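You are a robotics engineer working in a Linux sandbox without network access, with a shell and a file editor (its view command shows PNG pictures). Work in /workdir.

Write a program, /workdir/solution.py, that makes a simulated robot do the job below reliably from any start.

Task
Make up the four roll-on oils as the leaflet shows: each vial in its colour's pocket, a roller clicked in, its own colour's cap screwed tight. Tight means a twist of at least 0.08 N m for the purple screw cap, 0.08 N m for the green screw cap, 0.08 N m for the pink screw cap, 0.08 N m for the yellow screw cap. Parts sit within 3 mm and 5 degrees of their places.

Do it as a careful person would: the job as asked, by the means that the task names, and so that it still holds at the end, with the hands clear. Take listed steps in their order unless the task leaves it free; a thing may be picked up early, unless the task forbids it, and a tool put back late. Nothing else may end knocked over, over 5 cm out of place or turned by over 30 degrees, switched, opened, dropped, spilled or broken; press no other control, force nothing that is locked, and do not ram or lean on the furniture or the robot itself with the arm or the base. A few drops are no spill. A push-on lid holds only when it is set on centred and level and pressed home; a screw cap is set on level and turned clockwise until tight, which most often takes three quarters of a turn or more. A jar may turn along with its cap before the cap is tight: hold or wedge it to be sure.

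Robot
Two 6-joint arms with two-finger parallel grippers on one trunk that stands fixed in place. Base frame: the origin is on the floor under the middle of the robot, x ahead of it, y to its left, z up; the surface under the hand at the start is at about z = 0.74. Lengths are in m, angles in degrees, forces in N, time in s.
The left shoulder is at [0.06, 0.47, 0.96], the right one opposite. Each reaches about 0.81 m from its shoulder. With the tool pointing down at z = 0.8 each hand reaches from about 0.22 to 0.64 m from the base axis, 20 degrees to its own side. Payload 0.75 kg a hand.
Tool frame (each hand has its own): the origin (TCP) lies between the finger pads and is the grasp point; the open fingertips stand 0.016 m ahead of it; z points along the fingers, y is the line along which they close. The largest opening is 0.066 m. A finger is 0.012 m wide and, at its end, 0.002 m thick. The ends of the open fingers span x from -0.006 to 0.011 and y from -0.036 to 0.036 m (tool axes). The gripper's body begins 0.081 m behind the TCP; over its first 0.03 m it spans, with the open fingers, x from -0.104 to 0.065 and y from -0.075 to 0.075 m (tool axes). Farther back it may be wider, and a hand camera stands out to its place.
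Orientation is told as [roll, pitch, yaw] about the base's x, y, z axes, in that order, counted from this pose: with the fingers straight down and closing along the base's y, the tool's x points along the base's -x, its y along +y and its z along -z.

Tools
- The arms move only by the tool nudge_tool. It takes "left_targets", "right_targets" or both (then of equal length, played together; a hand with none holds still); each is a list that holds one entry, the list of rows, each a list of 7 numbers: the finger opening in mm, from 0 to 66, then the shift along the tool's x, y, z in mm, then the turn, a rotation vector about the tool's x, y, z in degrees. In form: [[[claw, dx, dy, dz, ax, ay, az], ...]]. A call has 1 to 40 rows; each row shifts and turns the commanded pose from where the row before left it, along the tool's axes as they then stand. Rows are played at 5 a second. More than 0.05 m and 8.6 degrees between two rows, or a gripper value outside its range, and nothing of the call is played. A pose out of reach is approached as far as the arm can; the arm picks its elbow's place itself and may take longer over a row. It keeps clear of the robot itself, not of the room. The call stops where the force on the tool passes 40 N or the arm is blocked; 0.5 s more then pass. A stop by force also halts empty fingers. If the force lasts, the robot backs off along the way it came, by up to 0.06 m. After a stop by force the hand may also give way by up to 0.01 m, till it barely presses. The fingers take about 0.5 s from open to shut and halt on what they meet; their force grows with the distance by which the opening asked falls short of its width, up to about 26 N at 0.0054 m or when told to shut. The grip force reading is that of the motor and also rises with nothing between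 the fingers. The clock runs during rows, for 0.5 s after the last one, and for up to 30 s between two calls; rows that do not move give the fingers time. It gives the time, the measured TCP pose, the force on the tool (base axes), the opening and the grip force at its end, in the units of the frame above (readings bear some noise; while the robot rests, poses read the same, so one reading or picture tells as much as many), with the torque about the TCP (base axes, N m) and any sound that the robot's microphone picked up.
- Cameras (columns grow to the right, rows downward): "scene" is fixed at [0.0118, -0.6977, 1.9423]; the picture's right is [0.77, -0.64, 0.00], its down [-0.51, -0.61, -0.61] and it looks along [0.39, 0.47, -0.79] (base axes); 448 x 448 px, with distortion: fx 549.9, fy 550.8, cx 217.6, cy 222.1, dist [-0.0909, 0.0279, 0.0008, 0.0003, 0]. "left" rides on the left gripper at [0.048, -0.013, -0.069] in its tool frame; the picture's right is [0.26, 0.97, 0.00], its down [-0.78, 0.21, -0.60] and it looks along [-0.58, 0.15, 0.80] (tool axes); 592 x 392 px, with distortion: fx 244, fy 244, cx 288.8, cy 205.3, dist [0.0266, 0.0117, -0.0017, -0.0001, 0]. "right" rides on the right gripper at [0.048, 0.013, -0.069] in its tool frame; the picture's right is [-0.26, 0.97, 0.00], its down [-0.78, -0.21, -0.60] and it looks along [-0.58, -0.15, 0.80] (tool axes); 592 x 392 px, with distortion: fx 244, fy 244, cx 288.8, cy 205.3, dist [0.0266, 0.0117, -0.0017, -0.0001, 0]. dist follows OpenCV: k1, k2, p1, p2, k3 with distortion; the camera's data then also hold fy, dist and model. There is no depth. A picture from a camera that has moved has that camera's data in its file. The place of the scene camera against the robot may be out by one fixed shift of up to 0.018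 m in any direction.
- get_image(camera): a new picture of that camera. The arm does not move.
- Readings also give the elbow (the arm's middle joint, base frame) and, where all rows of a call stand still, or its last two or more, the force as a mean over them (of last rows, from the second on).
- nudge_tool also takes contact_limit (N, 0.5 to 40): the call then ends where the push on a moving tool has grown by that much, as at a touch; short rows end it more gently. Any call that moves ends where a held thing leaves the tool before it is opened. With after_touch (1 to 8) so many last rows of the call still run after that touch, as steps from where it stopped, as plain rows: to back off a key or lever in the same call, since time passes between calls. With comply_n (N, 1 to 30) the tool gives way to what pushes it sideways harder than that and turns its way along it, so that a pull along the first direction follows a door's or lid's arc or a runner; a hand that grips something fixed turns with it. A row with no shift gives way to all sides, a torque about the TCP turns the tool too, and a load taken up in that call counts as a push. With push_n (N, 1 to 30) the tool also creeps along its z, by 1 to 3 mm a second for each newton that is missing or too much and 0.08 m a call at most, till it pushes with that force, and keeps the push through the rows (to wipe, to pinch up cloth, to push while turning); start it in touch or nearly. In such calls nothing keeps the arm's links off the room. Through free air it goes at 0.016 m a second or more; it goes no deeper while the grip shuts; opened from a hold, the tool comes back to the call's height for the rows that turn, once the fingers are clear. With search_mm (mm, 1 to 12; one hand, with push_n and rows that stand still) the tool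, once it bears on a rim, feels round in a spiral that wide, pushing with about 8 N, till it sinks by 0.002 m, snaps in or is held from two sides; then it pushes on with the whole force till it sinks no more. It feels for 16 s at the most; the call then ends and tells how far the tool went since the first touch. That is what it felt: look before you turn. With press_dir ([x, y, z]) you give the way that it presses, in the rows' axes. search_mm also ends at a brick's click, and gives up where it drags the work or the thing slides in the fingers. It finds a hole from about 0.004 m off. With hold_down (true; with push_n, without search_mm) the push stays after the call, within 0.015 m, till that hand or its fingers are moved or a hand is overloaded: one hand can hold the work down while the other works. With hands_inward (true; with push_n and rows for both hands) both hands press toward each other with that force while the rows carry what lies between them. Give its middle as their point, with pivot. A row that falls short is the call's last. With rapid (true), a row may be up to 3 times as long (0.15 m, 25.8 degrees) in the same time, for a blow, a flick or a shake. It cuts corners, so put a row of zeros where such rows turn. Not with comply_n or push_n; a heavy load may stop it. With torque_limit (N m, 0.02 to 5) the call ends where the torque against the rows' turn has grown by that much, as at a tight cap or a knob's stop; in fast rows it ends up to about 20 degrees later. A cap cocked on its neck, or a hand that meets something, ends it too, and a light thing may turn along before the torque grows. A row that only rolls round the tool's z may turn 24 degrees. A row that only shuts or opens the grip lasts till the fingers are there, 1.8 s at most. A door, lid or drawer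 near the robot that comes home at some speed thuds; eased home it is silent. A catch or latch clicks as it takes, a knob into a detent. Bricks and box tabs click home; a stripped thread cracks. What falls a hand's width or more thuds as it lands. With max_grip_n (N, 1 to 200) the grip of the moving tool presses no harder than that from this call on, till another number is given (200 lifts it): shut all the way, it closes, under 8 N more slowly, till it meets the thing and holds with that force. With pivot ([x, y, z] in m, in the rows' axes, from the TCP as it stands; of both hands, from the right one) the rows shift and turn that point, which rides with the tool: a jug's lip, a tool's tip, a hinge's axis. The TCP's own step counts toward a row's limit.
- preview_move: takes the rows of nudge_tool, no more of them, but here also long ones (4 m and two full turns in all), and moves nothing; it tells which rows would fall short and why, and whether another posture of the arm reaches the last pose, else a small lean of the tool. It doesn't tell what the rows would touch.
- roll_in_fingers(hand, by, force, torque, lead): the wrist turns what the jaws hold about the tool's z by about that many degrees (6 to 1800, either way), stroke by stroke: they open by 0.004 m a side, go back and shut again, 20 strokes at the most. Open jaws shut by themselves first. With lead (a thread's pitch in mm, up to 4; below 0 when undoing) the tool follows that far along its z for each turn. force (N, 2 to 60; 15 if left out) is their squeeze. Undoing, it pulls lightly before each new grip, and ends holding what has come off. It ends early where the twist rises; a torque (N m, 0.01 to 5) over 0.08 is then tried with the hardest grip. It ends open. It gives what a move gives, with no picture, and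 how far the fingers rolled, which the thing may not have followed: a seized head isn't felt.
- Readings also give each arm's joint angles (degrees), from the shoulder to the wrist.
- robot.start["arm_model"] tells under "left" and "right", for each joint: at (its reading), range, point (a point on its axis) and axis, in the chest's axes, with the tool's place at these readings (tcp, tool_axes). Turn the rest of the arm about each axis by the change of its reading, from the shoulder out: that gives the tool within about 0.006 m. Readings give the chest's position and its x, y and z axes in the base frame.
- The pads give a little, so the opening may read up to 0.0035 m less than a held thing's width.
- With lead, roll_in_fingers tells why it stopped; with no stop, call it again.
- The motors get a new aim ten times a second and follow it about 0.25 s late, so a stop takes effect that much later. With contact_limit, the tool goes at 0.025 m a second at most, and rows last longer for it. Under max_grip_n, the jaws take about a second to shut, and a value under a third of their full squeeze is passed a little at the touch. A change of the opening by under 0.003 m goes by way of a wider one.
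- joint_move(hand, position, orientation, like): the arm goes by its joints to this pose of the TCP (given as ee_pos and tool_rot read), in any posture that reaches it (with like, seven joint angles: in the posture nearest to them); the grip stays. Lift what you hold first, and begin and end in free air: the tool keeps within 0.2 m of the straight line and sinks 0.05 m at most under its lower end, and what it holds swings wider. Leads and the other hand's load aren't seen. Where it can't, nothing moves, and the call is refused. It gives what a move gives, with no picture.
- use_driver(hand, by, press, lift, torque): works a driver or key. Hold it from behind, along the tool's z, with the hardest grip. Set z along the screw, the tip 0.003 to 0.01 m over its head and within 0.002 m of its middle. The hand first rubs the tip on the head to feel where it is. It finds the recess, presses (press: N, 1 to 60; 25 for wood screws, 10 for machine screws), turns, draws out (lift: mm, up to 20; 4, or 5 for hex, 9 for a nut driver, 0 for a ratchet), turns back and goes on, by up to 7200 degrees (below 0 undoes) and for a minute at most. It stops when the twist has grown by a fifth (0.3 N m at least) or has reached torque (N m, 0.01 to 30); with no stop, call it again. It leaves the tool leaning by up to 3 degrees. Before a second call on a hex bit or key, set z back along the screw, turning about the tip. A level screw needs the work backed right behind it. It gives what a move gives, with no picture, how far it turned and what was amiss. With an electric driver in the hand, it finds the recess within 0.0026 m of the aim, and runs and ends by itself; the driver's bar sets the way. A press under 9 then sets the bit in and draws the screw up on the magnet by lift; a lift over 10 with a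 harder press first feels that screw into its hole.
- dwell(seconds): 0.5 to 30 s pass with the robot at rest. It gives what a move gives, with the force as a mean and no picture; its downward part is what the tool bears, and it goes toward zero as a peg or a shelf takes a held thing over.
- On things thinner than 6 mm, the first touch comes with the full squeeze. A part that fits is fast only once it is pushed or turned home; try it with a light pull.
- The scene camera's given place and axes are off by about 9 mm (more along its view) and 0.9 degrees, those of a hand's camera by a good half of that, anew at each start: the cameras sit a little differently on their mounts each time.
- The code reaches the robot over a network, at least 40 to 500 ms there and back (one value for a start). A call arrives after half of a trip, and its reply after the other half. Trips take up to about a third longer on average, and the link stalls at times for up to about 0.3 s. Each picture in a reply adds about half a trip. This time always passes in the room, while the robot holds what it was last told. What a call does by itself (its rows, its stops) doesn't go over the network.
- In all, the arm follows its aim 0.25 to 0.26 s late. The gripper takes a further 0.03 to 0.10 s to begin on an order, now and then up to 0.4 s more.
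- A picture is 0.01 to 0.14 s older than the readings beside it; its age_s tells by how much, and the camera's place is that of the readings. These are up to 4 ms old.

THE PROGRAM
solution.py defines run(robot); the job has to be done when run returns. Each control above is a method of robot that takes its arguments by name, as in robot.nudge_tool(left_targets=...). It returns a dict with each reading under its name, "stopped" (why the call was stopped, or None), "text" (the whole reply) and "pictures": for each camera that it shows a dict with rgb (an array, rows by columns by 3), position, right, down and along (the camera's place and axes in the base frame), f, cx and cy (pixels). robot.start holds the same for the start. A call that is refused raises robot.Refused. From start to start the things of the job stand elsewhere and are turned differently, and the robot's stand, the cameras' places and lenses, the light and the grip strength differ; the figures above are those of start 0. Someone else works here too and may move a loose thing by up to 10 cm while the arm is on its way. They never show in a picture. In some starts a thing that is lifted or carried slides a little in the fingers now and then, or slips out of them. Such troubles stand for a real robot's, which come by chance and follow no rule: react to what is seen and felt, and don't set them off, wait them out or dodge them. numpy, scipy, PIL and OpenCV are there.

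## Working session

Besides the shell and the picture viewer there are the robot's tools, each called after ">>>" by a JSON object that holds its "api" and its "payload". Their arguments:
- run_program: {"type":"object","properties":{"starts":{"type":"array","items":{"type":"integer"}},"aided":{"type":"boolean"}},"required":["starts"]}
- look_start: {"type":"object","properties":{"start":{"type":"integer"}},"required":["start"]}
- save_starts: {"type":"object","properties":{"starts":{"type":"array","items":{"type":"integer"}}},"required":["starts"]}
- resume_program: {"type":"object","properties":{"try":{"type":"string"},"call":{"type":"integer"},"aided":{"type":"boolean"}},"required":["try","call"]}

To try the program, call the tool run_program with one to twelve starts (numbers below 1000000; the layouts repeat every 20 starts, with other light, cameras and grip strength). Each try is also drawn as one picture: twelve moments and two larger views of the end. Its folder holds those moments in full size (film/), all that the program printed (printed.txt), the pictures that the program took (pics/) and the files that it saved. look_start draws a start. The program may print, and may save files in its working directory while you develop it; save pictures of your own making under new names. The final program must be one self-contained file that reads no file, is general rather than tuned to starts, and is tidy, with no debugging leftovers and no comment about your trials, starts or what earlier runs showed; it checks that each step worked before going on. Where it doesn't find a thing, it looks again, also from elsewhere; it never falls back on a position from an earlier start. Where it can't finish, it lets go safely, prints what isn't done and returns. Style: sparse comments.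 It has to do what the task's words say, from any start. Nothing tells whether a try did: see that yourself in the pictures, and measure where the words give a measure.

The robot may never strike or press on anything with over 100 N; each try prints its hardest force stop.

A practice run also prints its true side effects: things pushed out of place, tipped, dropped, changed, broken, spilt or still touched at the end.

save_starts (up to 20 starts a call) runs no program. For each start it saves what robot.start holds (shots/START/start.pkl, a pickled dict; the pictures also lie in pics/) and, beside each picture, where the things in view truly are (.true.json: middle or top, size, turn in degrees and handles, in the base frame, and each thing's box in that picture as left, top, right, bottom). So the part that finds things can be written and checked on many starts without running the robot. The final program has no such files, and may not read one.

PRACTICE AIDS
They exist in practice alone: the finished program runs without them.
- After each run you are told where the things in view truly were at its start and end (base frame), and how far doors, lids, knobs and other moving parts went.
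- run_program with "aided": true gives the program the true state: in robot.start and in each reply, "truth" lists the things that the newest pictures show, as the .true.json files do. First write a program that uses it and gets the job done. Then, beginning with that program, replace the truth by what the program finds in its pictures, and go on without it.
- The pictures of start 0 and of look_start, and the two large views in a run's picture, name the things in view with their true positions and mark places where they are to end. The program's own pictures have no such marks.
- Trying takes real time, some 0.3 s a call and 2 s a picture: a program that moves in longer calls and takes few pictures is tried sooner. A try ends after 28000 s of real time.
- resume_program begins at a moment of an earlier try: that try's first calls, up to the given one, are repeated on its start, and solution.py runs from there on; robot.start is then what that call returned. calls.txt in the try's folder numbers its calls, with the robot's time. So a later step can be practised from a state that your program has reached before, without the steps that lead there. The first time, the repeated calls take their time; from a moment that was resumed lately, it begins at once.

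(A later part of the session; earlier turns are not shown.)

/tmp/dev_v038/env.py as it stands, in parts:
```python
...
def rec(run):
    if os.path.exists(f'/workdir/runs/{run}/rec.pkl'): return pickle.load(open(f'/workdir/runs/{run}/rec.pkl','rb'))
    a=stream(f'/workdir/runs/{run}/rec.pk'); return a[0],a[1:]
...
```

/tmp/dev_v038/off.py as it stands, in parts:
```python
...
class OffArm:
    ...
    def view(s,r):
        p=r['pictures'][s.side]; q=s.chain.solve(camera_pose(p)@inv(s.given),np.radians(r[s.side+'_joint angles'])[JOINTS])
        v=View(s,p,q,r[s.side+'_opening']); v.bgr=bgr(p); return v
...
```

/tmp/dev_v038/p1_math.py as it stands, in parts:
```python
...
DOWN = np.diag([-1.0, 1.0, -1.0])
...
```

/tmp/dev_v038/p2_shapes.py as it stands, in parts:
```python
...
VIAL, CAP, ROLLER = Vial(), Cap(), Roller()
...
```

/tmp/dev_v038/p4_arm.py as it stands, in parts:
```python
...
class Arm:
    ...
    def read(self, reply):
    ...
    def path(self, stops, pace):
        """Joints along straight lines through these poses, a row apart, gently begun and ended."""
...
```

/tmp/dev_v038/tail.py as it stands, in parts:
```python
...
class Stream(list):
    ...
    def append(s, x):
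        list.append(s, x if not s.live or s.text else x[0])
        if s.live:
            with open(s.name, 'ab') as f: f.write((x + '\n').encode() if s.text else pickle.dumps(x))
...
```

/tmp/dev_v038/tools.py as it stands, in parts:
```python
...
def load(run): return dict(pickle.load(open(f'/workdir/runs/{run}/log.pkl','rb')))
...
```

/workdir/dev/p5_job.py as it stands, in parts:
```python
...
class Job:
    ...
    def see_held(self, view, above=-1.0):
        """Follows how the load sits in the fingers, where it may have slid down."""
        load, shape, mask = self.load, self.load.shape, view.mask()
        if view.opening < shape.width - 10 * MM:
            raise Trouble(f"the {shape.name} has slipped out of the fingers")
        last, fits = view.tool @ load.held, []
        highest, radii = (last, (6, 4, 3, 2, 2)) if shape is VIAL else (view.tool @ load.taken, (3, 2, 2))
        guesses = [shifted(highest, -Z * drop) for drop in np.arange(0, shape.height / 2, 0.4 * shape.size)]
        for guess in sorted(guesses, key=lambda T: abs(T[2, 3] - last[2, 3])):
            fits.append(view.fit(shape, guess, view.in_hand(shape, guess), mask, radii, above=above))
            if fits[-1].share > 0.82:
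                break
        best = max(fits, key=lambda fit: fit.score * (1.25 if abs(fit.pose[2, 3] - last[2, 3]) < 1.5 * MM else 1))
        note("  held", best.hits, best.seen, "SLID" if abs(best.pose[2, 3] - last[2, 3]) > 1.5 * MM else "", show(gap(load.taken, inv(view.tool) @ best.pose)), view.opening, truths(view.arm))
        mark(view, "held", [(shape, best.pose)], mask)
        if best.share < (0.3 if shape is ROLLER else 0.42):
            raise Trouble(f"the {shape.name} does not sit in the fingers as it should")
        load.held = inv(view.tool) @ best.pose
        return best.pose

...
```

View /workdir/my/a.png

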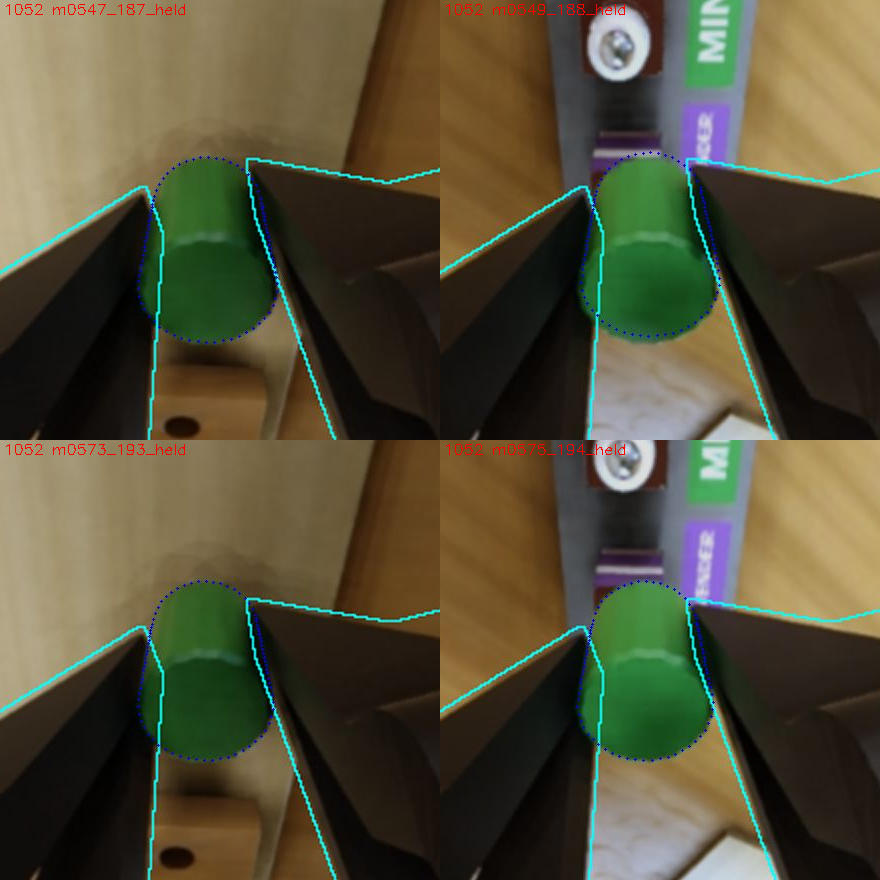

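```bash
cd /workdir/dev; cat k8.py; cat k5.py | head -60; ls /tmp/*.pk* 2>/dev/null | head; sed -n 1,40p replay.py
```

```text
from k6 import *
L=pickle.load(open(f'/workdir/my/loads_{sys.argv[1]}.pkl','rb'))
L=[l for l in L if not (l['shape']=='Roller' and (l['run']=='033_start45' and l['views'][0]['d']['i']>330 or l['run']=='037_start1005' and 240<l['views'][0]['d']['i']<320))]
def track(j,v):
    T=v.tool@j.load.held
    j.see_held(v,17*MM if j.load.shape is VIAL and T[2,3]<BLOCK_TOP-1*MM and np.linalg.norm(T[:2,3])<.5 else -1)
rows=evaluate(L,track)
if rows: report(sys.argv[1],rows)
else:
    g=[(l['run'],e['d']['i'],show(gap(e['old'],e['new'])),show(gap(l['taken'],e['new'])),k,len(l['views'])) for l in L for k,e in enumerate(l['views'])]
    A=np.array([x[2] for x in g]); print('vs old: sd',A.std(0),'95',np.percentile(abs(A),95,axis=0),'max',abs(A).max(0))
    for x in [x for x in g if abs(x[2][:3]).max()>1.0][:14]: print('   ',*x)
"""Collects, for each carried part, its held views with the true offset to its goal."""
from views import *
L=[]; cur=None
for k,d in enumerate(V):
    if d['title']=='held':
        if cur is None or cur['run']!=d['run'] or not np.allclose(cur['next'],d['load'][1]):
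            cur=dict(run=d['run'],shape=d['load'][0],taken=d['load'][1],views=[]); L.append(cur)
        v=view(d); S,R=R_(d['run']); r=R[d['i']-1][2]
        cur['next']=inv(v.tool)@d['items'][0][1]
        e=dict(d=d,pic=pic(r),old=cur['next'],tool=None)
        for q in V[k+1:k+3]:
            if q['i']==d['i'] and q['title']=='seated':
                w=view(q); vial=q['items'][0][1]; name={'Roller':'roller ball','Cap':'screw cap'}.get(cur['shape'])
                if name:
                    tv=min(truth(r,'vial'),key=lambda t:np.linalg.norm(t['centre']-vial[:3,3]),default=None)
                    tr=min(truth(r,name),key=lambda t:np.linalg.norm(t['centre']-(w.tool@cur['next'])[:3,3]),default=None)
                    if tv and tr: e.update(tool=w.tool,vial=apply(vial,Z*.036),true=np.array(tr['centre'])-tv['centre'],tilt=tr['tilt'])
            if q['i']==d['i'] and q['title']=='block' and cur['shape']=='Vial':
                w=view(q); B=q['items'][0][1]; tb=truth(r,'block'); tr=min(truth(r,'vial'),key=lambda t:np.linalg.norm(t['centre']-(w.tool@cur['next'])[:3,3]-Z*.036),default=None)
                if tb and tr: e.update(tool=w.tool,vial=apply(B,-Z*.014),true=np.array(tr['centre'])-tb[0]['centre'],tilt=tr['tilt'])
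        cur['views'].append(e); cur['start']={a:b for a,b in S.items()}
for l in L:
    l['start']['pictures']={s:{a:b for a,b in p.items() if a!='rgb'} for s,p in l['start']['pictures'].items()}
for s in SH: pickle.dump([l for l in L if l['shape']==s],open(f'/workdir/my/loads_{s}.pkl','wb')); print(s,sum(l['shape']==s for l in L),sum(len(l['views']) for l in L if l['shape']==s))
/tmp/c1.pkl
/tmp/c2.pkl
/tmp/x.pkl
"""replay.py SRC RUN...: replays recorded runs through the code that made them and stores every marked view."""
import sys,glob,pickle,os,copy
src=sys.argv[1]
sys.path.insert(0,'/workdir/dev')
for f in sorted(glob.glob(src+'/p[1-9]_*.py')): exec(compile(open(f).read(),f,'exec'))
exec(open('/workdir/dev/tail.py').read())
def stream(f):
    out=[]
    with open(f,'rb') as h:
        while True:
            try: out.append(pickle.load(h))
            except Exception: return out
class Done(BaseException): pass
class Replay:
    class Refused(Exception): pass
    def __init__(s,a): s.start,s.R,s.i=a[0],a[1:],0
    def __getattr__(s,name):
        def call(**kw):
            if s.i>=len(s.R) or s.R[s.i][0]!=name: raise Done
            s.i+=1; return s.R[s.i-1][2]
        return call
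for run in sys.argv[2:]:
    robot=Replay(stream(f'/workdir/runs/{run}/rec.pk')); job=Job(robot); out=[]
    def mark(view,title,items,mask):
        a=view.arm
        out.append(copy.deepcopy(dict(run=run,i=robot.i,side=a.side,title=title,items=[(type(s).__name__,T) for s,T in items],offsets=a.offsets,mount=a.mount,white=a.white,doubt=a.doubt,joints=view.joints,opening=view.opening,block=job.block,vials=job.vials,rollers=job.rollers,tight=job.tight,caps=job.caps,load=job.load and (type(job.load.shape).__name__,job.load.held))))
    checkpoint=lambda *a:None
    try: job.do()
    except Done: print('diverged')
    print(run,robot.i,len(robot.R),len(out)); pickle.dump(out,open(f'/workdir/my/views_{run}.pkl','wb'))
```

```bash
cd /workdir/dev; cat p4_arm.py
```

```text
# ---------------------------------------------------------------- arms

JOINTS = [0, 1, 3, 4, 5, 6]
OPEN = 66 * MM
WRIST_LENGTH, WRIST_REACH = 0.2, 0.595
SAFE_HEIGHT = 0.895


class Chain:
    """Kinematics of one arm in the frame of its readings."""

    def __init__(self, start, side):
        model, chest = start["arm_model"][side], np.array(start["chest position"])
        self.at = np.radians(model["at"])[JOINTS]
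        self.limits = np.radians(model["range"])[JOINTS]
        self.points = np.array(model["point"])[JOINTS] + chest
        self.axes = unit(np.array(model["axis"])[JOINTS])
        u, _, v = np.linalg.svd(np.array(model["tool_axes"]).T)
        self.tool = pose(model["tcp"] + chest, u @ v)
        self.shoulder = self.points[1]

    def forward(self, joints):
        R, t, axes, points = np.eye(3), np.zeros(3), [], []
        for axis, point, angle in zip(self.axes, self.points, joints - self.at):
            axes.append(R @ axis)
            points.append(R @ point + t)
            turn = rot(axis * angle)
            R, t = R @ turn, t + R @ (point - turn @ point)
        T = pose(t, R) @ self.tool
        return T, np.vstack([np.cross(axes, T[:3, 3] - points).T, np.transpose(axes)])

    def solve(self, T, joints):
        for _ in range(50):
            now, J = self.forward(joints)
            miss = gap(now, T)
            if np.abs(miss).max() < 2e-6:
                return joints
            step = np.linalg.solve(J.T @ J + 1e-7 * np.eye(6), J.T @ miss)
            joints = joints + step * min(1, 0.3 / np.abs(step).max())
        return None


class Arm:
    """One arm with its hand camera. Its poses are true ones, as far as the pictures have calibrated it."""
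    STIFFNESS = np.array([160, 205, 340, 65, 180, 30])

    def __init__(self, robot, side):
        self.robot, self.side = robot, side
        self.chain = Chain(robot.start, side)
        self.offsets, self.doubt = np.zeros(6), np.diag(np.radians([1.0, 0.8, 1.0, 2.5, 2.5, 2.5]) ** 2)
        self.calibrated_at = self.chain.at
        self.bias = np.zeros(6)
        self.white = np.ones(3, np.float32)
        self.grip, self.command, self.sounds = OPEN, None, ""
        self.read(robot.start)
        self.given_mount = inv(self.chain.forward(self.joints)[0]) @ camera_pose(robot.start["pictures"][side])
        self.mount = self.given_mount

    def read(self, reply):
        self.reply = reply
        R = Rotation.from_euler("xyz", self.reading("tool_rot"), degrees=True).as_matrix() @ DOWN
        coarse = np.radians(self.reading("joint angles"))[JOINTS]
        fine = self.chain.solve(pose(self.reading("ee_pos"), R), coarse)
        self.joints = coarse if fine is None else fine
        self.opening = float(self.reading("opening"))
        self.sounds += str(reply.get("heard") or "")
        return reply

    def call(self, control, **arguments):
        try:
            return self.read(getattr(self.robot, control)(**arguments))
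        except self.robot.Refused as refusal:
            raise Trouble(f"the {self.side} arm refused a move: {refusal}") from None

    def reading(self, name):
        return np.array(self.reply[f"{self.side}_{name}"])

    def true_pose(self, joints):
        return self.chain.forward(joints + self.offsets)[0]

    @property
    def pose(self):
        return self.true_pose(self.joints)

    def joints_for(self, T, near):
        joints = self.chain.solve(T, near + self.offsets)
        if joints is None or np.abs(joints - self.offsets - near).max() > 1:
            raise Trouble(f"the {self.side} arm cannot reach {np.round(T[:3, 3], 3)}")
        return joints - self.offsets

    def spare_reach(self, T):
        return WRIST_REACH - np.linalg.norm(apply(T, -Z * WRIST_LENGTH) - self.chain.shoulder)

    def reaching(self, p, yaw, tilt, point):
        """The hand's pose with this point of the tool at p, tipped further if that is far away."""
        for tilt in np.arange(tilt, 46 * DEG, 3 * DEG):
            T = hand_pose(p, yaw, tilt, point)
            if min(self.spare_reach(T), self.spare_reach(backed(T, 0.05))) > 0.015:
                return T
        return None

    def facing(self, p):
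        return heading(p - self.chain.shoulder)

    def drawn_in(self, T, distance):
        return shifted(T, distance * unit((self.chain.shoulder - T[:3, 3]) * [1, 1, 0]))

    def within_reach(self, T):
        for _ in range(100):
            if self.spare_reach(T) < 0.01:
                T = self.drawn_in(T, 0.004)
        return T

    def lifted(self, T):
        return self.within_reach(raised(T, max(T[2, 3], SAFE_HEIGHT)))

    def look(self):
        picture = self.robot.get_image(camera=self.side)["pictures"][self.side]
        joints = self.chain.solve(camera_pose(picture) @ inv(self.given_mount), self.joints)
        self.joints = self.joints if joints is None else joints
        return View(self, picture, self.joints, self.opening)

    def levelling(self, joints, p):
        """How the seen height and tilt of a thing at p follow the joint offsets."""
        moved = np.abs(joints - self.calibrated_at).sum()
        self.doubt = self.doubt + np.diag(np.radians([0.1, 0.1, 0.1, 0.4, 0.4, 0.4]) ** 2) * moved
        self.calibrated_at = joints
        T, J = self.chain.forward(joints + self.offsets)
        return np.vstack([J[2] + np.cross(J[3:].T, p - T[:3, 3])[:, 2], J[3], J[4]])

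    def prior(self, view, p, shift, height, tilt, yaw):
        """What is known beforehand of the seen pose of a thing that stands at p."""
        H = self.levelling(view.joints, p)
        covariance = np.linalg.inv(spread(shift, height, tilt, yaw))
        covariance[2:5, 2:5] += H @ self.doubt @ H.T
        return np.linalg.inv(covariance)

    def calibrate(self, view, fit, height, noise):
        """Updates the joint offsets from a thing that stands upright at this height. Gives its corrected pose."""
        H, before = self.levelling(view.joints, fit.pose[:3, 3]), view.tool
        miss = np.r_[height - fit.pose[2, 3], np.cross(fit.pose[:3, 2], Z)[:2]]
        R = (np.linalg.inv(fit.information + LOOSE) + np.linalg.inv(noise))[2:5, 2:5]
        gain = self.doubt @ H.T @ np.linalg.inv(H @ self.doubt @ H.T + R)
        note("   calibrate", self.side, "miss", show3(miss), "sd", show3(np.sqrt(np.diag(H @ self.doubt @ H.T))), show3(np.sqrt(np.diag(R))), "offsets", np.degrees(self.offsets + gain @ miss))
        self.offsets = self.offsets + gain @ miss
        self.doubt = self.doubt - gain @ H @ self.doubt
        return view.tool @ inv(before) @ fit.pose

    def command_for(self, joints, way=0, force=np.zeros(3)):
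        """The joints are springs with friction: the command leads them by their sag, drag and load."""
        J = self.chain.forward(joints)[1]
        lever = -J[2, 1]
        sag = np.radians([0, -2.82 * lever, -0.47, 0.03, 0.07, 0])
        drag = np.radians([0.12, 0.7 + lever, 0.43, 0.13, 0.23, 0.18])
        return joints + self.bias + sag + way * drag + J[:3].T @ force / self.STIFFNESS

    def resync(self):
        """Makes the commanded pose known: rows count from it, and no reading tells it."""
        self.bias = np.zeros(6)
        T = self.chain.forward(self.command_for(self.joints))[0]
        angles = Rotation.from_matrix(T[:3, :3] @ DOWN).as_euler("xyz", degrees=True)
        self.command = T
        self.call("joint_move", hand=self.side, position=T[:3, 3].tolist(), orientation=angles.tolist(),
                  like=self.reading("joint angles").tolist())

    def nudge(self, rows):
        stopped = self.call("nudge_tool", **{self.side + "_targets": [rows]})["stopped"]
        note("sound", self.reply.get("heard"), truths(self), level=1 if self.reply.get("heard") else 9)
        if stopped:
            note("STOPPED", self.side, stopped, truths(self))
            raise Trouble(f"the {self.side} arm was stopped: {stopped}")

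    def play(self, commands):
        """Plays one row for each of these joint commands."""
        rows = []
        for joints in commands:
            step = gap(self.command, self.chain.forward(joints)[0])
            count = int(max(np.linalg.norm(step[:3]) / 0.048, np.linalg.norm(step[3:]) / (8.3 * DEG))) + 1
            for _ in range(count):
                row = np.r_[step[:3] @ self.command[:3, :3] / MM, step[3:] @ self.command[:3, :3] / DEG] / count
                rows.append([self.grip / MM, *row.round(4).tolist()])
                self.command = stepped(self.command, step / count)
        for first in range(0, len(rows), 40):
            self.nudge(rows[first:first + 40])

    def follow(self, path, force=np.zeros(3)):
        """The commands that take the joints along a path, and the way in which each goes at its end."""
        way, commands = np.zeros(6), []
        for before, joints in zip(path, path[1:]):
            way = np.where(np.abs(joints - before) > 0.004 * DEG, np.sign(joints - before), way)
            if not commands:
                commands.append(self.command_for(before, way, force))
            commands.append(self.command_for(joints, way, force))
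        return commands + commands[-1:] * 2, way

    def path(self, stops, pace):
        """Joints along straight lines through these poses, a row apart, gently begun and ended."""
        poses = [self.pose, *stops]
        steps = [gap(a, b) for a, b in zip(poses, poses[1:])]
        ends = np.cumsum([0] + [max(np.linalg.norm(s[:3]), np.linalg.norm(s[3:]) * 0.25, 1e-9) for s in steps])
        count = int(np.ceil(1.3 * ends[-1] / pace))
        share = np.arange(1, count + 1) / count
        path = [self.joints]
        for at in (share - 0.5 * np.sin(2 * np.pi * share) / (2 * np.pi)) * ends[-1]:
            k = min(np.searchsorted(ends, at), len(steps)) - 1
            T = stepped(poses[k], steps[k] * np.interp(at, ends[k:k + 2], [0, 1]))
            path.append(self.joints_for(T, path[-1]))
        return path

    def move(self, *stops, pace=30 * MM, learn=True):
        path = self.path(stops, pace)
        commands, way = self.follow(path)
        self.play(commands + [self.command_for(path[-1])])
        miss = path[-1] - self.joints
        note("move", self.side, "miss", show(gap(stops[-1], self.pose)), np.degrees(miss), way, np.degrees(self.bias), level=2)
        if learn:
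            if np.linalg.norm(gap(stops[-1], self.pose)[:3]) > 0.014:
                raise Trouble(f"the {self.side} arm has not got to where it was sent")
            self.bias = np.clip(self.bias + 0.3 * miss * min(1, 0.5 * DEG / np.abs(miss).max()), -DEG, DEG)

    def travel(self, *stops, pace=30 * MM):
        """Goes over everything on the table to these poses."""
        self.move(self.lifted(self.pose), self.lifted(stops[0]), *stops, pace=pace)

    def settle(self, T, pace=5 * MM, within=0.8 * MM):
        """Moves in free air until the hand is as near to this pose as asked."""
        def error():
            miss = gap(self.pose, T)
            return max(np.linalg.norm(miss[:2]), abs(miss[2]) / 2, np.linalg.norm(miss[3:]) * 0.06)

        for attempt in range(7):
            if error() < within * max(1, attempt / 2.5):
                return
            self.move(T, pace=pace)
        if error() > 4 * MM:
            raise Trouble(f"the {self.side} arm does not settle")

    def haul(self, stops):
        """Moves against a level drag, which it learns from how far it falls short."""
        force = 8 * unit((stops[-1] - self.pose)[:3, 3] * [1, 1, 0])
        for T in stops:
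            path = self.path([T], 12 * MM)
            self.play(self.follow(path, force)[0])
            J = self.chain.forward(self.joints)[1][:2]
            force[:2] += 0.7 * np.linalg.solve(J @ (J / self.STIFFNESS).T, gap(self.pose, T)[:2])
            force *= min(1, 18 / np.linalg.norm(force))
            note("haul", show(gap(T, self.pose)), force, self.reading("contact_force"))
        self.resync()

    def press(self, force, depth=0.0, rows=5):
        """Presses straight down from where the hand is. What gives way is followed for this depth."""
        joints = self.joints_for(shifted(self.pose, -Z * depth), self.joints)
        start = self.chain.solve(self.command, self.joints)
        end = self.command_for(joints, force=-Z * force)
        self.play([*np.linspace(start, end, rows + 1)[1:], end, end, end])

    def relax(self):
        self.play([self.command_for(self.joints)] * 2)

    def set_grip(self, opening, rows=4):
        self.grip = opening
        self.nudge([[opening / MM] + [0] * 6] * rows)

    def twist(self, angle):
        """Turns the hand along a cap's thread and gives the torque against it."""
        feed = PITCH * angle / (2 * np.pi)
        self.nudge([[self.grip / MM, 0, 0, feed / MM / 2, 0, 0, angle / DEG / 2]] * 2)
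        self.command = self.command @ pose(Z * feed, rot(Z * angle))
        return -self.reading("torque") @ self.pose[:3, 2]
```

```bash
cd /workdir/dev; cat views.py k6.py; ls ../my/views_* | wc -l; time python3 replay.py /tmp/dev_v038 038_start1052 038_start1000 038_start1023 038_start1051 2>&1 | tail
```

```text
from env import *
import functools,env
env.mark=lambda *a:None
V=[d for f in sorted(glob.glob('/workdir/my/views_*.pkl')) for d in pickle.load(open(f,'rb'))]
SH={'Vial':VIAL,'Cap':CAP,'Roller':ROLLER}
@functools.lru_cache(1)
def R_(run): return rec(run)
class Dummy: pass
def reply(d): return R_(d['run'])[1][d['i']-1][2]
def view(d):
    S,R=R_(d['run']); r=Dummy(); r.start=S; a=Arm(r,d['side']); a.offsets,a.mount,a.white,a.doubt=d['offsets'],d['mount'],d['white'],d['doubt']; a.calibrated_at=d['joints']
    return View(a,pic(R[d['i']-1][2]),d['joints'],d['opening'])
def job_for(d,v):
    j=Job.__new__(Job); j.block=d['block']; j.load=None; j.vials,j.rollers,j.tight,j.caps=d['vials'],d['rollers'],d['tight'],dict(d['caps']); j.troubles=0
    if d['load']: j.load=Load(v.arm,SH[d['load'][0]],np.eye(4)); j.load.held=d['load'][1]
    return j
NAMES={'lavender':'purple','mint':'green','rose':'pink','lemon':'yellow'}
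def true_colour(d,kind,T):
    ts=truth(reply(d),{'Vial':'vial','Cap':'screw cap','Roller':'roller ball'}[kind])
    if not ts: return None,1
    t=min(ts,key=lambda t:np.linalg.norm(np.array(t['centre'])[:2]-T[:2,3])); n=t['name'].split()[0]
    return NAMES.get(n,n),np.linalg.norm(np.array(t['centre'])[:2]-T[:2,3])
"""Runs an in-hand tracker over the stored loads and compares with the truth."""
from env import *
import env
env.mark=mark=lambda *a:None
SH={'Vial':VIAL,'Cap':CAP,'Roller':ROLLER}
class Dummy: pass
def mk(l,e):
    d=e['d']; r=Dummy(); r.start=l['start']; a=Arm(r,d['side']); a.offsets,a.mount,a.white,a.doubt=d['offsets'],d['mount'],d['white'],d['doubt']; a.calibrated_at=d['joints']
    return View(a,e['pic'],d['joints'],d['opening'])
def error(l,e,held):
    """estimated minus true offset, in (tool-forward, tool-side, up), and the lean error"""
    if e['tool'] is None: return None
    T=e['tool']@held; c=apply(T,Z*{'Roller':.0025,'Cap':.015,'Vial':.036}[l['shape']]); m=(c-e['vial']-e['true'])*1000
    f=unit(e['tool'][:3,0]*[1,1,0]); s=np.cross(Z,f)
    return np.array([m@f,m@s,m[2],lean_of(T)/DEG-e['tilt']])
def report(name,rows):
    a=np.array([r[2] for r in rows]); m=np.median(a,0)
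    print(name,len(a),'median',m,'sd',a.std(0),'95%',np.percentile(abs(a-m),95,axis=0),'max',abs(a-m).max(0))
    bad=[r for r in rows if abs(r[2]-m)[:2].max()>1.8 or abs(r[2]-m)[2]>3.2 or abs(r[2][3])>6]
    seen={}
    for r in bad: seen.setdefault(r[0],[]).append((r[1],r[2].round(1).tolist()))
    for k,v in list(seen.items())[:int(os.environ.get('N',9))]: print('   ',k,len(v),v[:3])
def evaluate(L,track):
    rows=[]
    for l in L:
        j=Job.__new__(Job); j.retrying=False; j.load=None
        for e in l['views']:
            v=mk(l,e)
            if j.load is None: j.load=Load(v.arm,SH[l['shape']],v.arm.pose@l['taken'])
            try: track(j,v)
            except Trouble as t: print('   trouble',l['run'],e['d']['i'],t)
            x=error(l,e,j.load.held); e['new']=j.load.held
            if x is not None: rows.append((l['run'],e['d']['i'],x))
    return rows
if __name__=='__main__':
    L=pickle.load(open(f'/workdir/my/loads_{sys.argv[1]}.pkl','rb'))
    if sys.argv[1]=='Roller': L=[l for l in L if not (l['run']=='033_start45' and l['views'][0]['d']['i']>330)]
    report('old',[(l['run'],e['d']['i'],error(l,e,e['old'])) for l in L for e in l['views'] if e['tool'] is not None])
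    report('taken',[(l['run'],e['d']['i'],error(l,e,l['taken'])) for l in L for e in l['views'] if e['tool'] is not None])
    if len(sys.argv)>2: report('new',evaluate(L,Job.see_held))
24
the cap does not sit in the fingers as it should
038_start1052 654 654 211
038_start1000 628 628 205
038_start1023 618 618 206
the vial has slid in the fingers
the cap is no longer where it was
038_start1051 647 647 212
real	3m45.786s
user	3m40.234s
sys	0m5.160s
```

```bash
cd /workdir/dev; time python3 k5.py; echo current; python3 k8.py Cap 2>&1 | cut -c1-250
```

```text
Vial 115 611
Cap 110 408
Roller 121 523
current
   trouble 038_start1052 549 the cap does not sit in the fingers as it should
Cap 297 median [ 0.02 -0.07  0.55 -0.05] sd [0.58 0.62 0.63 0.64] 95% [1.09 1.16 1.15 1.09] max [1.76 2.23 3.27 1.88]
    037_start1002 1 [(459, [-0.1, -1.8, 3.8, 0.2])]
    037_start1046 1 [(297, [0.3, -2.0, 0.9, 0.2])]
    037_start1051 1 [(530, [1.1, -2.3, 3.4, 0.2])]
real	0m40.784s
user	0m20.299s
sys	0m17.537s
```

```bash
cd /workdir/dev; cp p5_job.py /tmp/p5_keep.py; cat env.py | head -20
for v in 'highest, radii = (view.tool @ load.taken, (3, 2, 2)) if shape is ROLLER else (last, (6, 4, 3, 2, 2))' 'highest, radii = (last if shape is VIAL else view.tool @ load.taken), ((3, 2, 2) if shape is ROLLER else (6, 4, 3, 2, 2))'; do python3 - "$v" <<'E'
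import sys,re
s=open('/tmp/p5_keep.py').read()
s=s.replace("highest, radii = (last, (6, 4, 3, 2, 2)) if shape is VIAL else (view.tool @ load.taken, (3, 2, 2))",sys.argv[1])
open('p5_job.py','w').write(s)
E
echo "$v"; python3 k8.py Cap 2>&1 | cut -c1-250; done; cp /tmp/p5_keep.py p5_job.py
```

```text
import sys,pickle,json,glob,os
sys.path.insert(0,'/workdir/dev')
from tools import bgr,zoom,mont,pic
for f in sorted(glob.glob('/workdir/dev/p[1-9]_*.py')): exec(compile(open(f).read(),f,'exec'))
exec(open('/workdir/dev/tail.py').read())
def stream(f):
    out=[]
    with open(f,'rb') as h:
        while True:
            try: out.append(pickle.load(h))
            except Exception: return out
def rec(run):
    if os.path.exists(f'/workdir/runs/{run}/rec.pkl'): return pickle.load(open(f'/workdir/runs/{run}/rec.pkl','rb'))
    a=stream(f'/workdir/runs/{run}/rec.pk'); return a[0],a[1:]
def truth(r,n): return [t for t in r.get('truth',[]) if n in t['name']]
highest, radii = (view.tool @ load.taken, (3, 2, 2)) if shape is ROLLER else (last, (6, 4, 3, 2, 2))
Cap 297 median [ 0.04 -0.04  0.61 -0.13] sd [0.57 0.63 0.63 0.63] 95% [1.08 1.17 1.15 1.17] max [1.57 2.25 3.27 1.93]
    037_start1002 1 [(459, [-0.0, -1.8, 3.9, -0.0])]
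    037_start1046 1 [(297, [-0.0, -1.9, 0.5, -0.1])]
    037_start1051 1 [(530, [1.1, -2.3, 3.5, 0.0])]
highest, radii = (last if shape is VIAL else view.tool @ load.taken), ((3, 2, 2) if shape is ROLLER else (6, 4, 3, 2, 2))
Cap 297 median [ 0.04 -0.04  0.54 -0.03] sd [0.58 0.62 0.63 0.65] 95% [1.08 1.16 1.16 1.12] max [1.75 2.26 3.29 1.86]
    037_start1002 1 [(459, [-0.1, -1.8, 3.8, 0.1])]
    037_start1046 1 [(297, [0.3, -2.0, 0.9, 0.2])]
    037_start1051 1 [(530, [1.1, -2.3, 3.4, 0.2])]
```

```bash
cd /workdir/dev; python3 - <<'E'
s=open('p5_job.py').read()
s=s.replace("""        highest, radii = (last, (6, 4, 3, 2, 2)) if shape is VIAL else (view.tool @ load.taken, (3, 2, 2))
""","""        highest = last if shape is VIAL else view.tool @ load.taken
        radii = (3, 2, 2) if shape is ROLLER else (6, 4, 3, 2, 2)
""")
open('p5_job.py','w').write(s)
E
cat p1_math.py p2_shapes.py; cat build.py
```

```text
"""Makes up four roll-on oils: vials into their pockets, rollers clicked in, caps screwed tight."""
import collections
import functools
import itertools

import cv2
import numpy as np
from scipy.spatial.transform import Rotation

MM = 1e-3
DEG = np.pi / 180
X, Y, Z = np.eye(3)
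DOWN = np.diag([-1.0, 1.0, -1.0])
COLOURS = ("purple", "green", "pink", "yellow")


class Trouble(Exception):
    """A step has not worked and may be tried again."""


class Missing(Trouble):
    """A thing is nowhere to be seen or reached."""


# ---------------------------------------------------------------- poses

def skew(w):
    return np.array([[0, -w[2], w[1]], [w[2], 0, -w[0]], [-w[1], w[0], 0]])


def rot(w):
    angle = np.linalg.norm(w)
    if angle < 1e-12:
        return np.eye(3)
    k = skew(w) / angle
    return np.eye(3) + np.sin(angle) * k + (1 - np.cos(angle)) * k @ k


def rotvec(R):
    return Rotation.from_matrix(R).as_rotvec()


def unit(v):
    return v / np.maximum(np.linalg.norm(v, axis=-1, keepdims=True), 1e-12)


def pose(p=(0, 0, 0), R=np.eye(3)):
    T = np.eye(4)
    T[:3, :3], T[:3, 3] = R, p
    return T


def inv(T):
    return pose(-T[:3, :3].T @ T[:3, 3], T[:3, :3].T)


def apply(T, points):
    return np.asarray(points) @ T[:3, :3].T + T[:3, 3]


def shifted(T, d):
    return pose(T[:3, 3] + d, T[:3, :3])


def stepped(T, step):
    return pose(T[:3, 3] + step[:3], rot(step[3:]) @ T[:3, :3])


def gap(A, B):
    """The step that takes pose A to pose B."""
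    return np.r_[B[:3, 3] - A[:3, 3], rotvec(B[:3, :3] @ A[:3, :3].T)]


def heading(v):
    return np.arctan2(v[1], v[0])


def wrap(angle, period=2 * np.pi):
    return (angle + period / 2) % period - period / 2


def upright(p, yaw=0.0):
    return pose(p, rot(Z * yaw))


def raised(T, z):
    return shifted(T, Z * (z - T[2, 3]))


def levelled(T, z):
    return upright([T[0, 3], T[1, 3], z], heading(T[:3, 0]))


def backed(T, distance):
    return T @ pose(-Z * distance)


def apart(A, B):
    return np.linalg.norm(A[:2, 3] - B[:2, 3])


def lean_of(T):
    return np.arccos(min(abs(T[2, 2]), 1))


def hand_pose(p, yaw, tilt=0.0, point=np.zeros(3)):
    """Fingers down, then tipped forward by tilt towards the heading yaw, with this point of the tool at p."""
    return pose(p, rot(Z * yaw) @ rot(-Y * tilt) @ DOWN) @ pose(-point)


# ---------------------------------------------------------------- shapes

TABLE, BOARD, BAR, BLOCK_TOP = 0.740, 0.748, 0.762, 0.768
POCKETS = {c: np.array([54 * (i - 1.5), 8, 0]) * MM for i, c in enumerate(COLOURS)}
LABEL = np.array([0, -30, 0.5]) * MM
POCKET_DEPTH = 16 * MM
FINGERTIP = np.array([3.7, 0, 15]) * MM
VIAL_HEIGHT, PLUG, CAP_LOOSE, CAP_TIGHT, PITCH = np.array([72, 9, 67.3, 61.3, 3]) * MM

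ANY, DARKER, BRIGHTER = np.zeros(3), -unit(np.ones(3)), unit(np.ones(3))
WHITER = unit(np.array([0.0, 0.4, 1.0]))
TINGES = dict(zip(COLOURS, unit(np.array([[0.4, -0.8, 0.7], [-0.7, 0.8, -0.1], [0.9, -0.4, -0.2], [0.6, 0.3, -0.8]]))))


def edges(points, along, inward, contrast):
    """Rows of: point, direction of the edge, direction to its inner side, that side's colour step."""
    return np.hstack(np.broadcast_arrays(points, unit(along), inward, contrast))


def line(a, b, count, inward, contrast=ANY, trim=0.08):
    a, b = np.asarray(a, float), np.asarray(b, float)
    return edges(a + np.linspace(trim, 1 - trim, count)[:, None] * (b - a), b - a, inward, contrast)


def frame(centre, half_x, half_y, counts, contrast):
    rows = []
    for side in (-1, 1):
        for across, along, count in ((Y * half_y, X * half_x, counts[0]), (X * half_x, Y * half_y, counts[1])):
            middle = centre + side * across
            rows.append(line(middle - along, middle + along, count, -side * unit(across), contrast))
    return np.vstack(rows)


def ring(radius, z, half=0.0):
    """A circle, or with half a square of that half width with corners of that radius (mm)."""
    a = (np.arange(32) + 0.5) * np.pi / 16
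    out = np.stack([np.cos(a), np.sin(a)], 1)
    xy = radius * out + (half - radius if half else 0) * np.sign(out)
    return np.c_[xy, np.full(len(a), z)] * MM


def solid(*rings):
    return np.vstack([ring(*r) for r in rings])


class Sight:
    """Convex solids as seen from eye, in thousandths of a radian."""

    def __init__(self, eye, target):
        look = unit(target - eye)
        right = unit(np.cross(look, [0.31, 0.77, 0.56]))
        self.eye, self.axes = eye, np.stack([right, np.cross(look, right), look], 1)

    def flat(self, points):
        local = (points - self.eye) @ self.axes
        return 1000 * local[:, :2] / np.maximum(local[:, 2:], 1e-4)

    def hull(self, points):
        return points[cv2.convexHull(self.flat(points).astype(np.float32), returnPoints=False)[:, 0]]

    def beside(self, points, hull, margin):
        corners = self.flat(hull)
        sides = unit(np.roll(corners, -1, 0) - corners)
        d = self.flat(points)[:, None] - corners
        return (sides[:, 0] * d[..., 1] - sides[:, 1] * d[..., 0]).min(1) < -margin


def outline(solids, eye, contrasts, spacing):
    """The outline of a union of convex solids."""
    sight = Sight(eye, solids[0].mean(0))
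    hulls = [sight.hull(s) for s in solids]
    rows = []
    for hull, contrast in zip(hulls, contrasts):
        steps = np.roll(hull, -1, 0) - hull
        lengths = np.linalg.norm(steps, axis=1)
        ends = np.cumsum(lengths)
        at = np.arange(spacing / 2, ends[-1], spacing)
        i = np.searchsorted(ends, at)
        points = hull[i] + steps[i] * (1 - (ends[i] - at) / lengths[i])[:, None]
        keep = np.ones(len(points), bool)
        for other in hulls:
            if other is not hull:
                keep &= sight.beside(points, other, 1)
        rows.append(edges(points, steps[i], hull.mean(0) - points, contrast)[keep])
    return np.vstack(rows)


class Block:
    """The block with the parts in it. Origin in the middle of the top, x to the yellow pocket, labels at -y."""
    area, size = (0.57, -0.07), 22 * MM
    corners = np.array([[x, y, 0] for x in (-112, 112) for y in (-36, 36)]) * MM
    bare = np.vstack(
        [frame(np.zeros(3), 112 * MM, 36 * MM, (30, 10), ANY)]
        + [frame(p - Z * 1.2 * MM, 12.5 * MM, 12.5 * MM, (7, 7), DARKER) for p in POCKETS.values()]
        + [frame(p + LABEL, 24.5 * MM, 9 * MM, (10, 5), TINGES[c]) for c, p in POCKETS.items()])

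    def __init__(self, parts, eye):
        self.model = self.bare
        for shape, p in sorted(parts, key=lambda part: (-np.linalg.norm((part[1] - eye)[:2]), part[1][2])):
            sight = Sight(eye, p)
            for points in shape.solids:
                self.model = self.model[sight.beside(self.model[:, :3], sight.hull(points + p), 6)]
            own = shape.edges(eye - p)[::2]
            own = own[own[:, 2] > max(0, MM - p[2]) - 1e-6]
            self.model = np.vstack([self.model, own + np.r_[p, np.zeros(9)]])

    def edges(self, eye):
        return self.model


class Vial:
    """Origin in the middle of the foot, the faces square to x and y. The glass has a bright rim, left out here."""
    name, floor, area, symmetry = "vial", BOARD, (0.575, 0.25), 90 * DEG
    size, radius, height, undershoot = np.array([6, 13, 72, 1.5]) * MM
    blobs = [(colour, 38, 10) for colour in COLOURS] + [("dark", 58, 0)]
    grip_height, width, opening = np.array([36, 24, 40]) * MM
    grip_point, tilt, turns = np.array([3, 0, 8]) * MM, 25 * DEG, np.radians([0, 90, -90])
    solids = [solid((2.1, 1.7, 11.7), (2.1, 54.8, 11.7)), solid((0.1, 19.25, 12.12), (0.1, 52.4, 12.12)),
              solid((11.5, 54.8), (7.55, 58.4)), solid((7.55, 58.4), (7.45, 72.2))]

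    def faces(self, eye):
        return [out for out in (X, Y, -X, -Y) if unit(eye - out * 12 * MM - Z * 35 * MM) @ out > 0.2]

    def edges(self, eye):
        rows = [outline(self.solids, eye, (DARKER, ANY, DARKER, DARKER), 2 * MM)]
        for out in self.faces(eye):
            half = np.cross(Z, out) * 11 * MM
            for z, up, contrast in ((19.25, 1, BRIGHTER), (33.2, 1, WHITER), (40.35, -1, WHITER), (52.4, -1, BRIGHTER)):
                middle = (out * 12.12 + Z * z) * MM
                rows.append(line(middle - half, middle + half, 8, Z * up, contrast))
        return np.vstack(rows)

    def swatches(self, eye):
        """Points that have its colour, and points that show the light on it."""
        return [np.array([out * 12.12 + np.cross(Z, out) * a + Z * z for out in self.faces(eye)
                          for a in (-7, -2, 2, 7) for z in heights]).reshape(-1, 3) * MM
                for heights in ((24, 28, 45, 48), (36, 37.5))]


class Cap:
    """Origin in the middle of the rim."""
    name, floor, area, symmetry = "cap", BOARD, (0.54, -0.39), 1e-9
    size, radius, height, undershoot = np.array([7, 11.4, 30, 0.4]) * MM
    blobs = [(colour, 18, 0) for colour in COLOURS]
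    grip_height, width, opening = np.array([21, 22.8, 40]) * MM
    grip_point, tilt, turns = np.zeros(3), 0.0, np.radians([0, 25, -25, 50, -50, 75, -75])
    solids = [solid((11.4, 0), (11.4, 28.8), (10.35, 29.8))]

    def edges(self, eye):
        return outline(self.solids, eye, (ANY,), 1.5 * MM)

    def swatches(self, eye):
        return solid((7, 8), (7, 22)), ring(24, 0)


class Roller:
    """Origin in the middle of the flange's underside, the plug below it."""
    name, floor, area, symmetry = "roller", BAR, (0.6, -0.39), 1e-9
    size, radius, height, undershoot = np.array([4, 7.6, 14, 0.5]) * MM
    blobs = [("white", 8, 0)]
    grip_height, width, opening = np.array([1.5, 14.5, 32]) * MM
    grip_point, tilt, turns = FINGERTIP, 10 * DEG, np.radians([0, 30, -30])
    solids = [solid((7.7, 0), (7.7, 1.3)), solid((7.05, 1.3), (7.05, 9.7), (5.3, 11.4), (3.2, 13), (1.2, 13.9)),
              solid((5, -0.5), (5, -7.8), (4.5, -8.8))]
    ball = ring(4.2, 10.8)

    def edges(self, eye):
        ball = edges(self.ball, np.cross(Z, self.ball), -self.ball * [1, 1, 0], DARKER)
        return np.vstack([outline(self.solids, eye, (WHITER, WHITER, ANY), 1 * MM),
                          ball[self.ball @ (eye * [1, 1, 0]) > 0]])


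VIAL, CAP, ROLLER = Vial(), Cap(), Roller()


def finger_edges(opening):
    """Straight edges of both fingers in the tool frame: the tip, the inner and the outer flank."""
    rows = []
    for side in (-1, 1):
        near, far, root, back = finger_corners(opening, side)[:4]
        rows += [line(near, far, 8, Y * side, trim=0.2), line(far, root, 24, Y * side, trim=0.04),
                 line(near, back, 18, -X, trim=0.1)]
    return np.vstack(rows)


def finger_corners(opening, side):
    corners = np.array([[8.79, 0.27, 15.3], [-1.2, -0.11, 14.23], [-20.92, 5.49, -40], [14.5, 15.3, -15],
                        [17, 6, -40]]) * MM
    return (corners + Y * opening / 2) * [1, side, 1]


def hand_points(opening):
    """Points on the outside of the fingers and under the camera, in the tool frame."""
    flanks = [np.linspace([tip, 2, 15], [root, 28, -45], 11) * MM + Y * opening / 2 for tip, root in ((9, 20), (-1, -22))]
    camera = np.array(list(itertools.product((35, 65), (-35, 0, 35), (-60, -80)))) * MM
    return np.vstack([*flanks, *(flank * [1, -1, 1] for flank in flanks), camera])


import sys,glob,re
src=''.join(open(f).read() for f in sorted(glob.glob('/workdir/dev/p[1-9]_*.py')))
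if 'final' in sys.argv:
    src=''.join(l for l in src.splitlines(True) if not re.match(r'\s*(note|mark)\(',l))
else:
    src+=open('/workdir/dev/tail.py').read()
    for a in sys.argv[1:]:
        if ':' in a:
            import pickle,base64
            run,name=a.split(':'); st=pickle.load(open(f'/workdir/runs/{run}/states.pkl','rb'))[name]
            src+='\nSTATE = %r\n'%base64.b64encode(pickle.dumps(st)); print('resume at call',st[0])
        else: src+=open(a).read()
compile(src,'solution.py','exec')
open('/workdir/solution.py','w').write(src); print(len(src.splitlines()),'lines')
```

```bash
cd /workdir; python3 dev/build.py; cat dev/jumps.py; grep -h -e SLID runs/03[4-8]*/notes.txt | wc -l; ls runs | awk -F_ '{print $1}' | uniq -c | tail -12
```

```text
1502 lines
"""Lists what moved while no hand held it, and how held things sit in the hand."""
from env import *
import sys
def key(ts):
    out={}; k=0
    for t in ts:
        n=t['name']
        if n=='roller ball': n='roller%d'%k; k+=1
        out[n]=t
    return out if k in (0,4) else {n:t for n,t in out.items() if not n.startswith('roller') or 'board' in n}
for run in sorted(glob.glob('/workdir/runs/'+sys.argv[1])):
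    if not os.path.exists(run+'/rec.pk'): continue
    S,R=rec(os.path.basename(run)); print('==',os.path.basename(run),len(R))
    last=key(S['truth']); hands={s:(np.array(S[s+'_ee_pos']),None,0.066) for s in ('left','right')}; rel={}
    for i,(n,kw,r) in enumerate(R,1):
        before=dict(hands)
        for s in hands:
            if s+'_ee_pos' in r: hands[s]=(np.array(r[s+'_ee_pos']),Rotation.from_euler('xyz',r[s+'_tool_rot'],degrees=True).as_matrix()@DOWN,r[s+'_opening'])
        if r.get('heard') and 'snap' not in str(r['heard']): print(' ',i,'heard',r['heard'])
        if r.get('stopped'): print(' ',i,'stopped',r['stopped'])
        for name,t in key(r.get('truth',[])).items():
            if name in last:
                a,b=np.array(last[name]['centre']),np.array(t['centre'])
                near=[s for s in hands if np.linalg.norm(hands[s][0]-b)<0.03 and hands[s][2]<0.026]
                was=[s for s in hands if np.linalg.norm(before[s][0]-a)<0.03 and before[s][2]<0.026]
                if not near and (np.linalg.norm(a-b)>0.005 or abs(t['tilt']-last[name]['tilt'])>5) and not ('block' in name and hands['right'][2]<0.005):
                    print(' ',i,n,name,(a*1000).round().astype(int),'->',(b*1000).round().astype(int),'yaw',last[name]['yaw'],t['yaw'],'tilt',t['tilt'],'held' if was else '', 'hand dist',[int(1000*np.linalg.norm(h[0]-a)) for h in before.values()],[int(1000*np.linalg.norm(h[0]-a)) for h in hands.values()])
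                if near and was and hands[near[0]][1] is not None and before[near[0]][1] is not None:
                    s=near[0]; d=(b-hands[s][0])@hands[s][1]-(a-before[s][0])@before[s][1]
                    if np.linalg.norm(b-a)<0.04 and np.linalg.norm(d)>0.003 or abs(t['tilt']-last[name]['tilt'])>3: print(' ',i,'in hand',name,(d*1000).round(1),'tilt',last[name]['tilt'],t['tilt'])
            last[name]=t
36
      4 023
      1 024
      1 025
      1 026
      2 027
      2 028
      5 030
      2 031
      6 032
      6 033
     10 037
     12 038
```

```bash
cd /workdir/dev; cat > slides.py <<'E'
from env import *
import sys
for run in sorted(sum((glob.glob('/workdir/runs/'+a) for a in sys.argv[1:]),[])):
    if not os.path.exists(run+'/rec.pk'): continue
    S,R=rec(os.path.basename(run)); out=[]; prev=None; since=0; t0=0; z0=0
    for i,(n,kw,r) in enumerate(R,1):
        cur=None
        for s in ('left','right'):
            if s+'_ee_pos' in r and 0.008<r[s+'_opening']<0.026 and r[s+'_gripper_force']>15:
                p=np.array(r[s+'_ee_pos']); Rr=Rotation.from_euler('xyz',r[s+'_tool_rot'],degrees=True).as_matrix()@DOWN
                kind='vial' if s=='left' else 'roller ball' if r[s+'_opening']<.017 else 'cap'
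                ts=[t for t in r.get('truth',[]) if kind in t['name'] and np.linalg.norm(np.array(t['centre'])-p)<.04]
                if ts:
                    t=min(ts,key=lambda t:np.linalg.norm(np.array(t['centre'])-p)); cur=(kind,(np.array(t['centre'])-p)@Rr,t['centre'][2],r['time'])
        if cur and prev and cur[0]==prev[0]:
            dz=(cur[1]-prev[1])[2]*1000
            if dz>2.2 and n=='nudge_tool': out.append('%s %.0fmm@%d(t%.1f-%.1f,up%.0f)'%(cur[0][:3],dz,i,prev[3]-t0,cur[3]-t0,1000*(cur[2]-z0)))
        elif cur: t0,z0=cur[3],cur[2]
        if cur or n!='get_image': prev=cur
    if out: print(os.path.basename(run),*out)
E
python3 slides.py '02[3-9]*' '03*' 2>&1 | cut -c1-260
```

```text
030_start41 via 15mm@84(t0.0-2.4,up4) via 3mm@99(t33.0-41.8,up6)
030_start42 rol 4mm@225(t2.6-10.1,up104) rol 2mm@251(t2.7-10.7,up105) cap 4mm@277(t2.6-9.6,up117) cap 2mm@596(t2.6-9.2,up117)
030_start46 rol 2mm@220(t2.7-10.8,up106) cap 2mm@277(t2.7-9.9,up119) cap 2mm@469(t2.7-10.3,up117)
030_start47 via 2mm@131(t2.2-8.3,up80)
031_start41 via 2mm@56(t0.0-2.6,up18)
031_start46 cap 2mm@296(t2.5-10.3,up119)
032_start51 via 5mm@58(t2.7-10.7,up76) via 3mm@116(t2.7-10.5,up78) via 3mm@219(t9.3-13.4,up38)
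032_start52 via 2mm@111(t2.4-8.7,up78) via 3mm@136(t2.4-9.2,up79) via 2mm@162(t2.5-10.1,up78)
032_start56 via 10mm@124(t2.4-8.8,up75) via 7mm@151(t2.4-9.1,up79) via 6mm@180(t2.6-10.3,up76) via 10mm@218(t2.5-8.8,up76)
032_start58 cap 2mm@447(t2.6-10.3,up118)
033_start43 via 3mm@66(t2.6-9.4,up73)
033_start52 via 3mm@83(t2.4-9.6,up78)
033_start56 via 7mm@67(t2.5-9.6,up78) via 6mm@96(t2.5-9.9,up77) via 4mm@122(t2.4-10.3,up77) via 7mm@148(t2.5-8.6,up78)
033_start58 rol 2mm@214(t2.5-10.8,up104)
037_start1002 rol 4mm@170(t2.5-10.7,up103) rol 3mm@197(t2.5-10.2,up105) rol 2mm@228(t2.6-10.1,up106) cap 3mm@365(t2.5-9.8,up120) cap 3mm@458(t2.5-9.2,up120)
037_start1010 via 6mm@55(t2.8-10.4,up75) via 6mm@83(t2.6-10.7,up74) via 6mm@108(t2.7-11.2,up75) via 6mm@134(t2.7-9.2,up76)
037_start1038 rol 2mm@179(t2.5-10.3,up104)
037_start1039 via 6mm@107(t2.5-11.0,up73) via 3mm@135(t2.7-8.9,up79)
037_start1044 via 4mm@55(t2.4-9.4,up76) via 3mm@108(t2.5-10.4,up78) rol 2mm@167(t2.5-9.6,up104) rol 3mm@223(t2.5-10.2,up109)
037_start1046 cap 2mm@296(t2.4-9.9,up120)
037_start1051 via 4mm@86(t2.5-9.6,up75) via 3mm@112(t2.5-10.5,up76)
038_start1017 via 2mm@155(t2.7-9.8,up78)
038_start1030 via 6mm@64(t2.9-10.4,up75) via 6mm@91(t2.8-10.4,up73) via 6mm@117(t2.8-11.5,up74) via 6mm@143(t2.8-9.7,up78)
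038_start1036 via 5mm@65(t2.5-9.7,up76) via 5mm@90(t2.5-10.3,up76) via 5mm@121(t2.7-11.1,up77) via 7mm@149(t2.5-8.7,up77)
038_start1051 via 10mm@81(t0.0-2.5,up10) via 4mm@157(t2.4-8.7,up77)
038_start1052 via 3mm@54(t2.5-9.6,up77) via 2mm@104(t2.5-10.7,up79) via 2mm@131(t2.5-9.0,up77)
038_start1058 rol 2mm@167(t2.4-9.7,up104) rol 2mm@218(t2.4-9.4,up106) cap 2mm@371(t2.4-10.0,up117)
```

```bash
cd /workdir; rm -rf /tmp/dev_v039; cp -r dev /tmp/dev_v039
```

```text
(no output)
```

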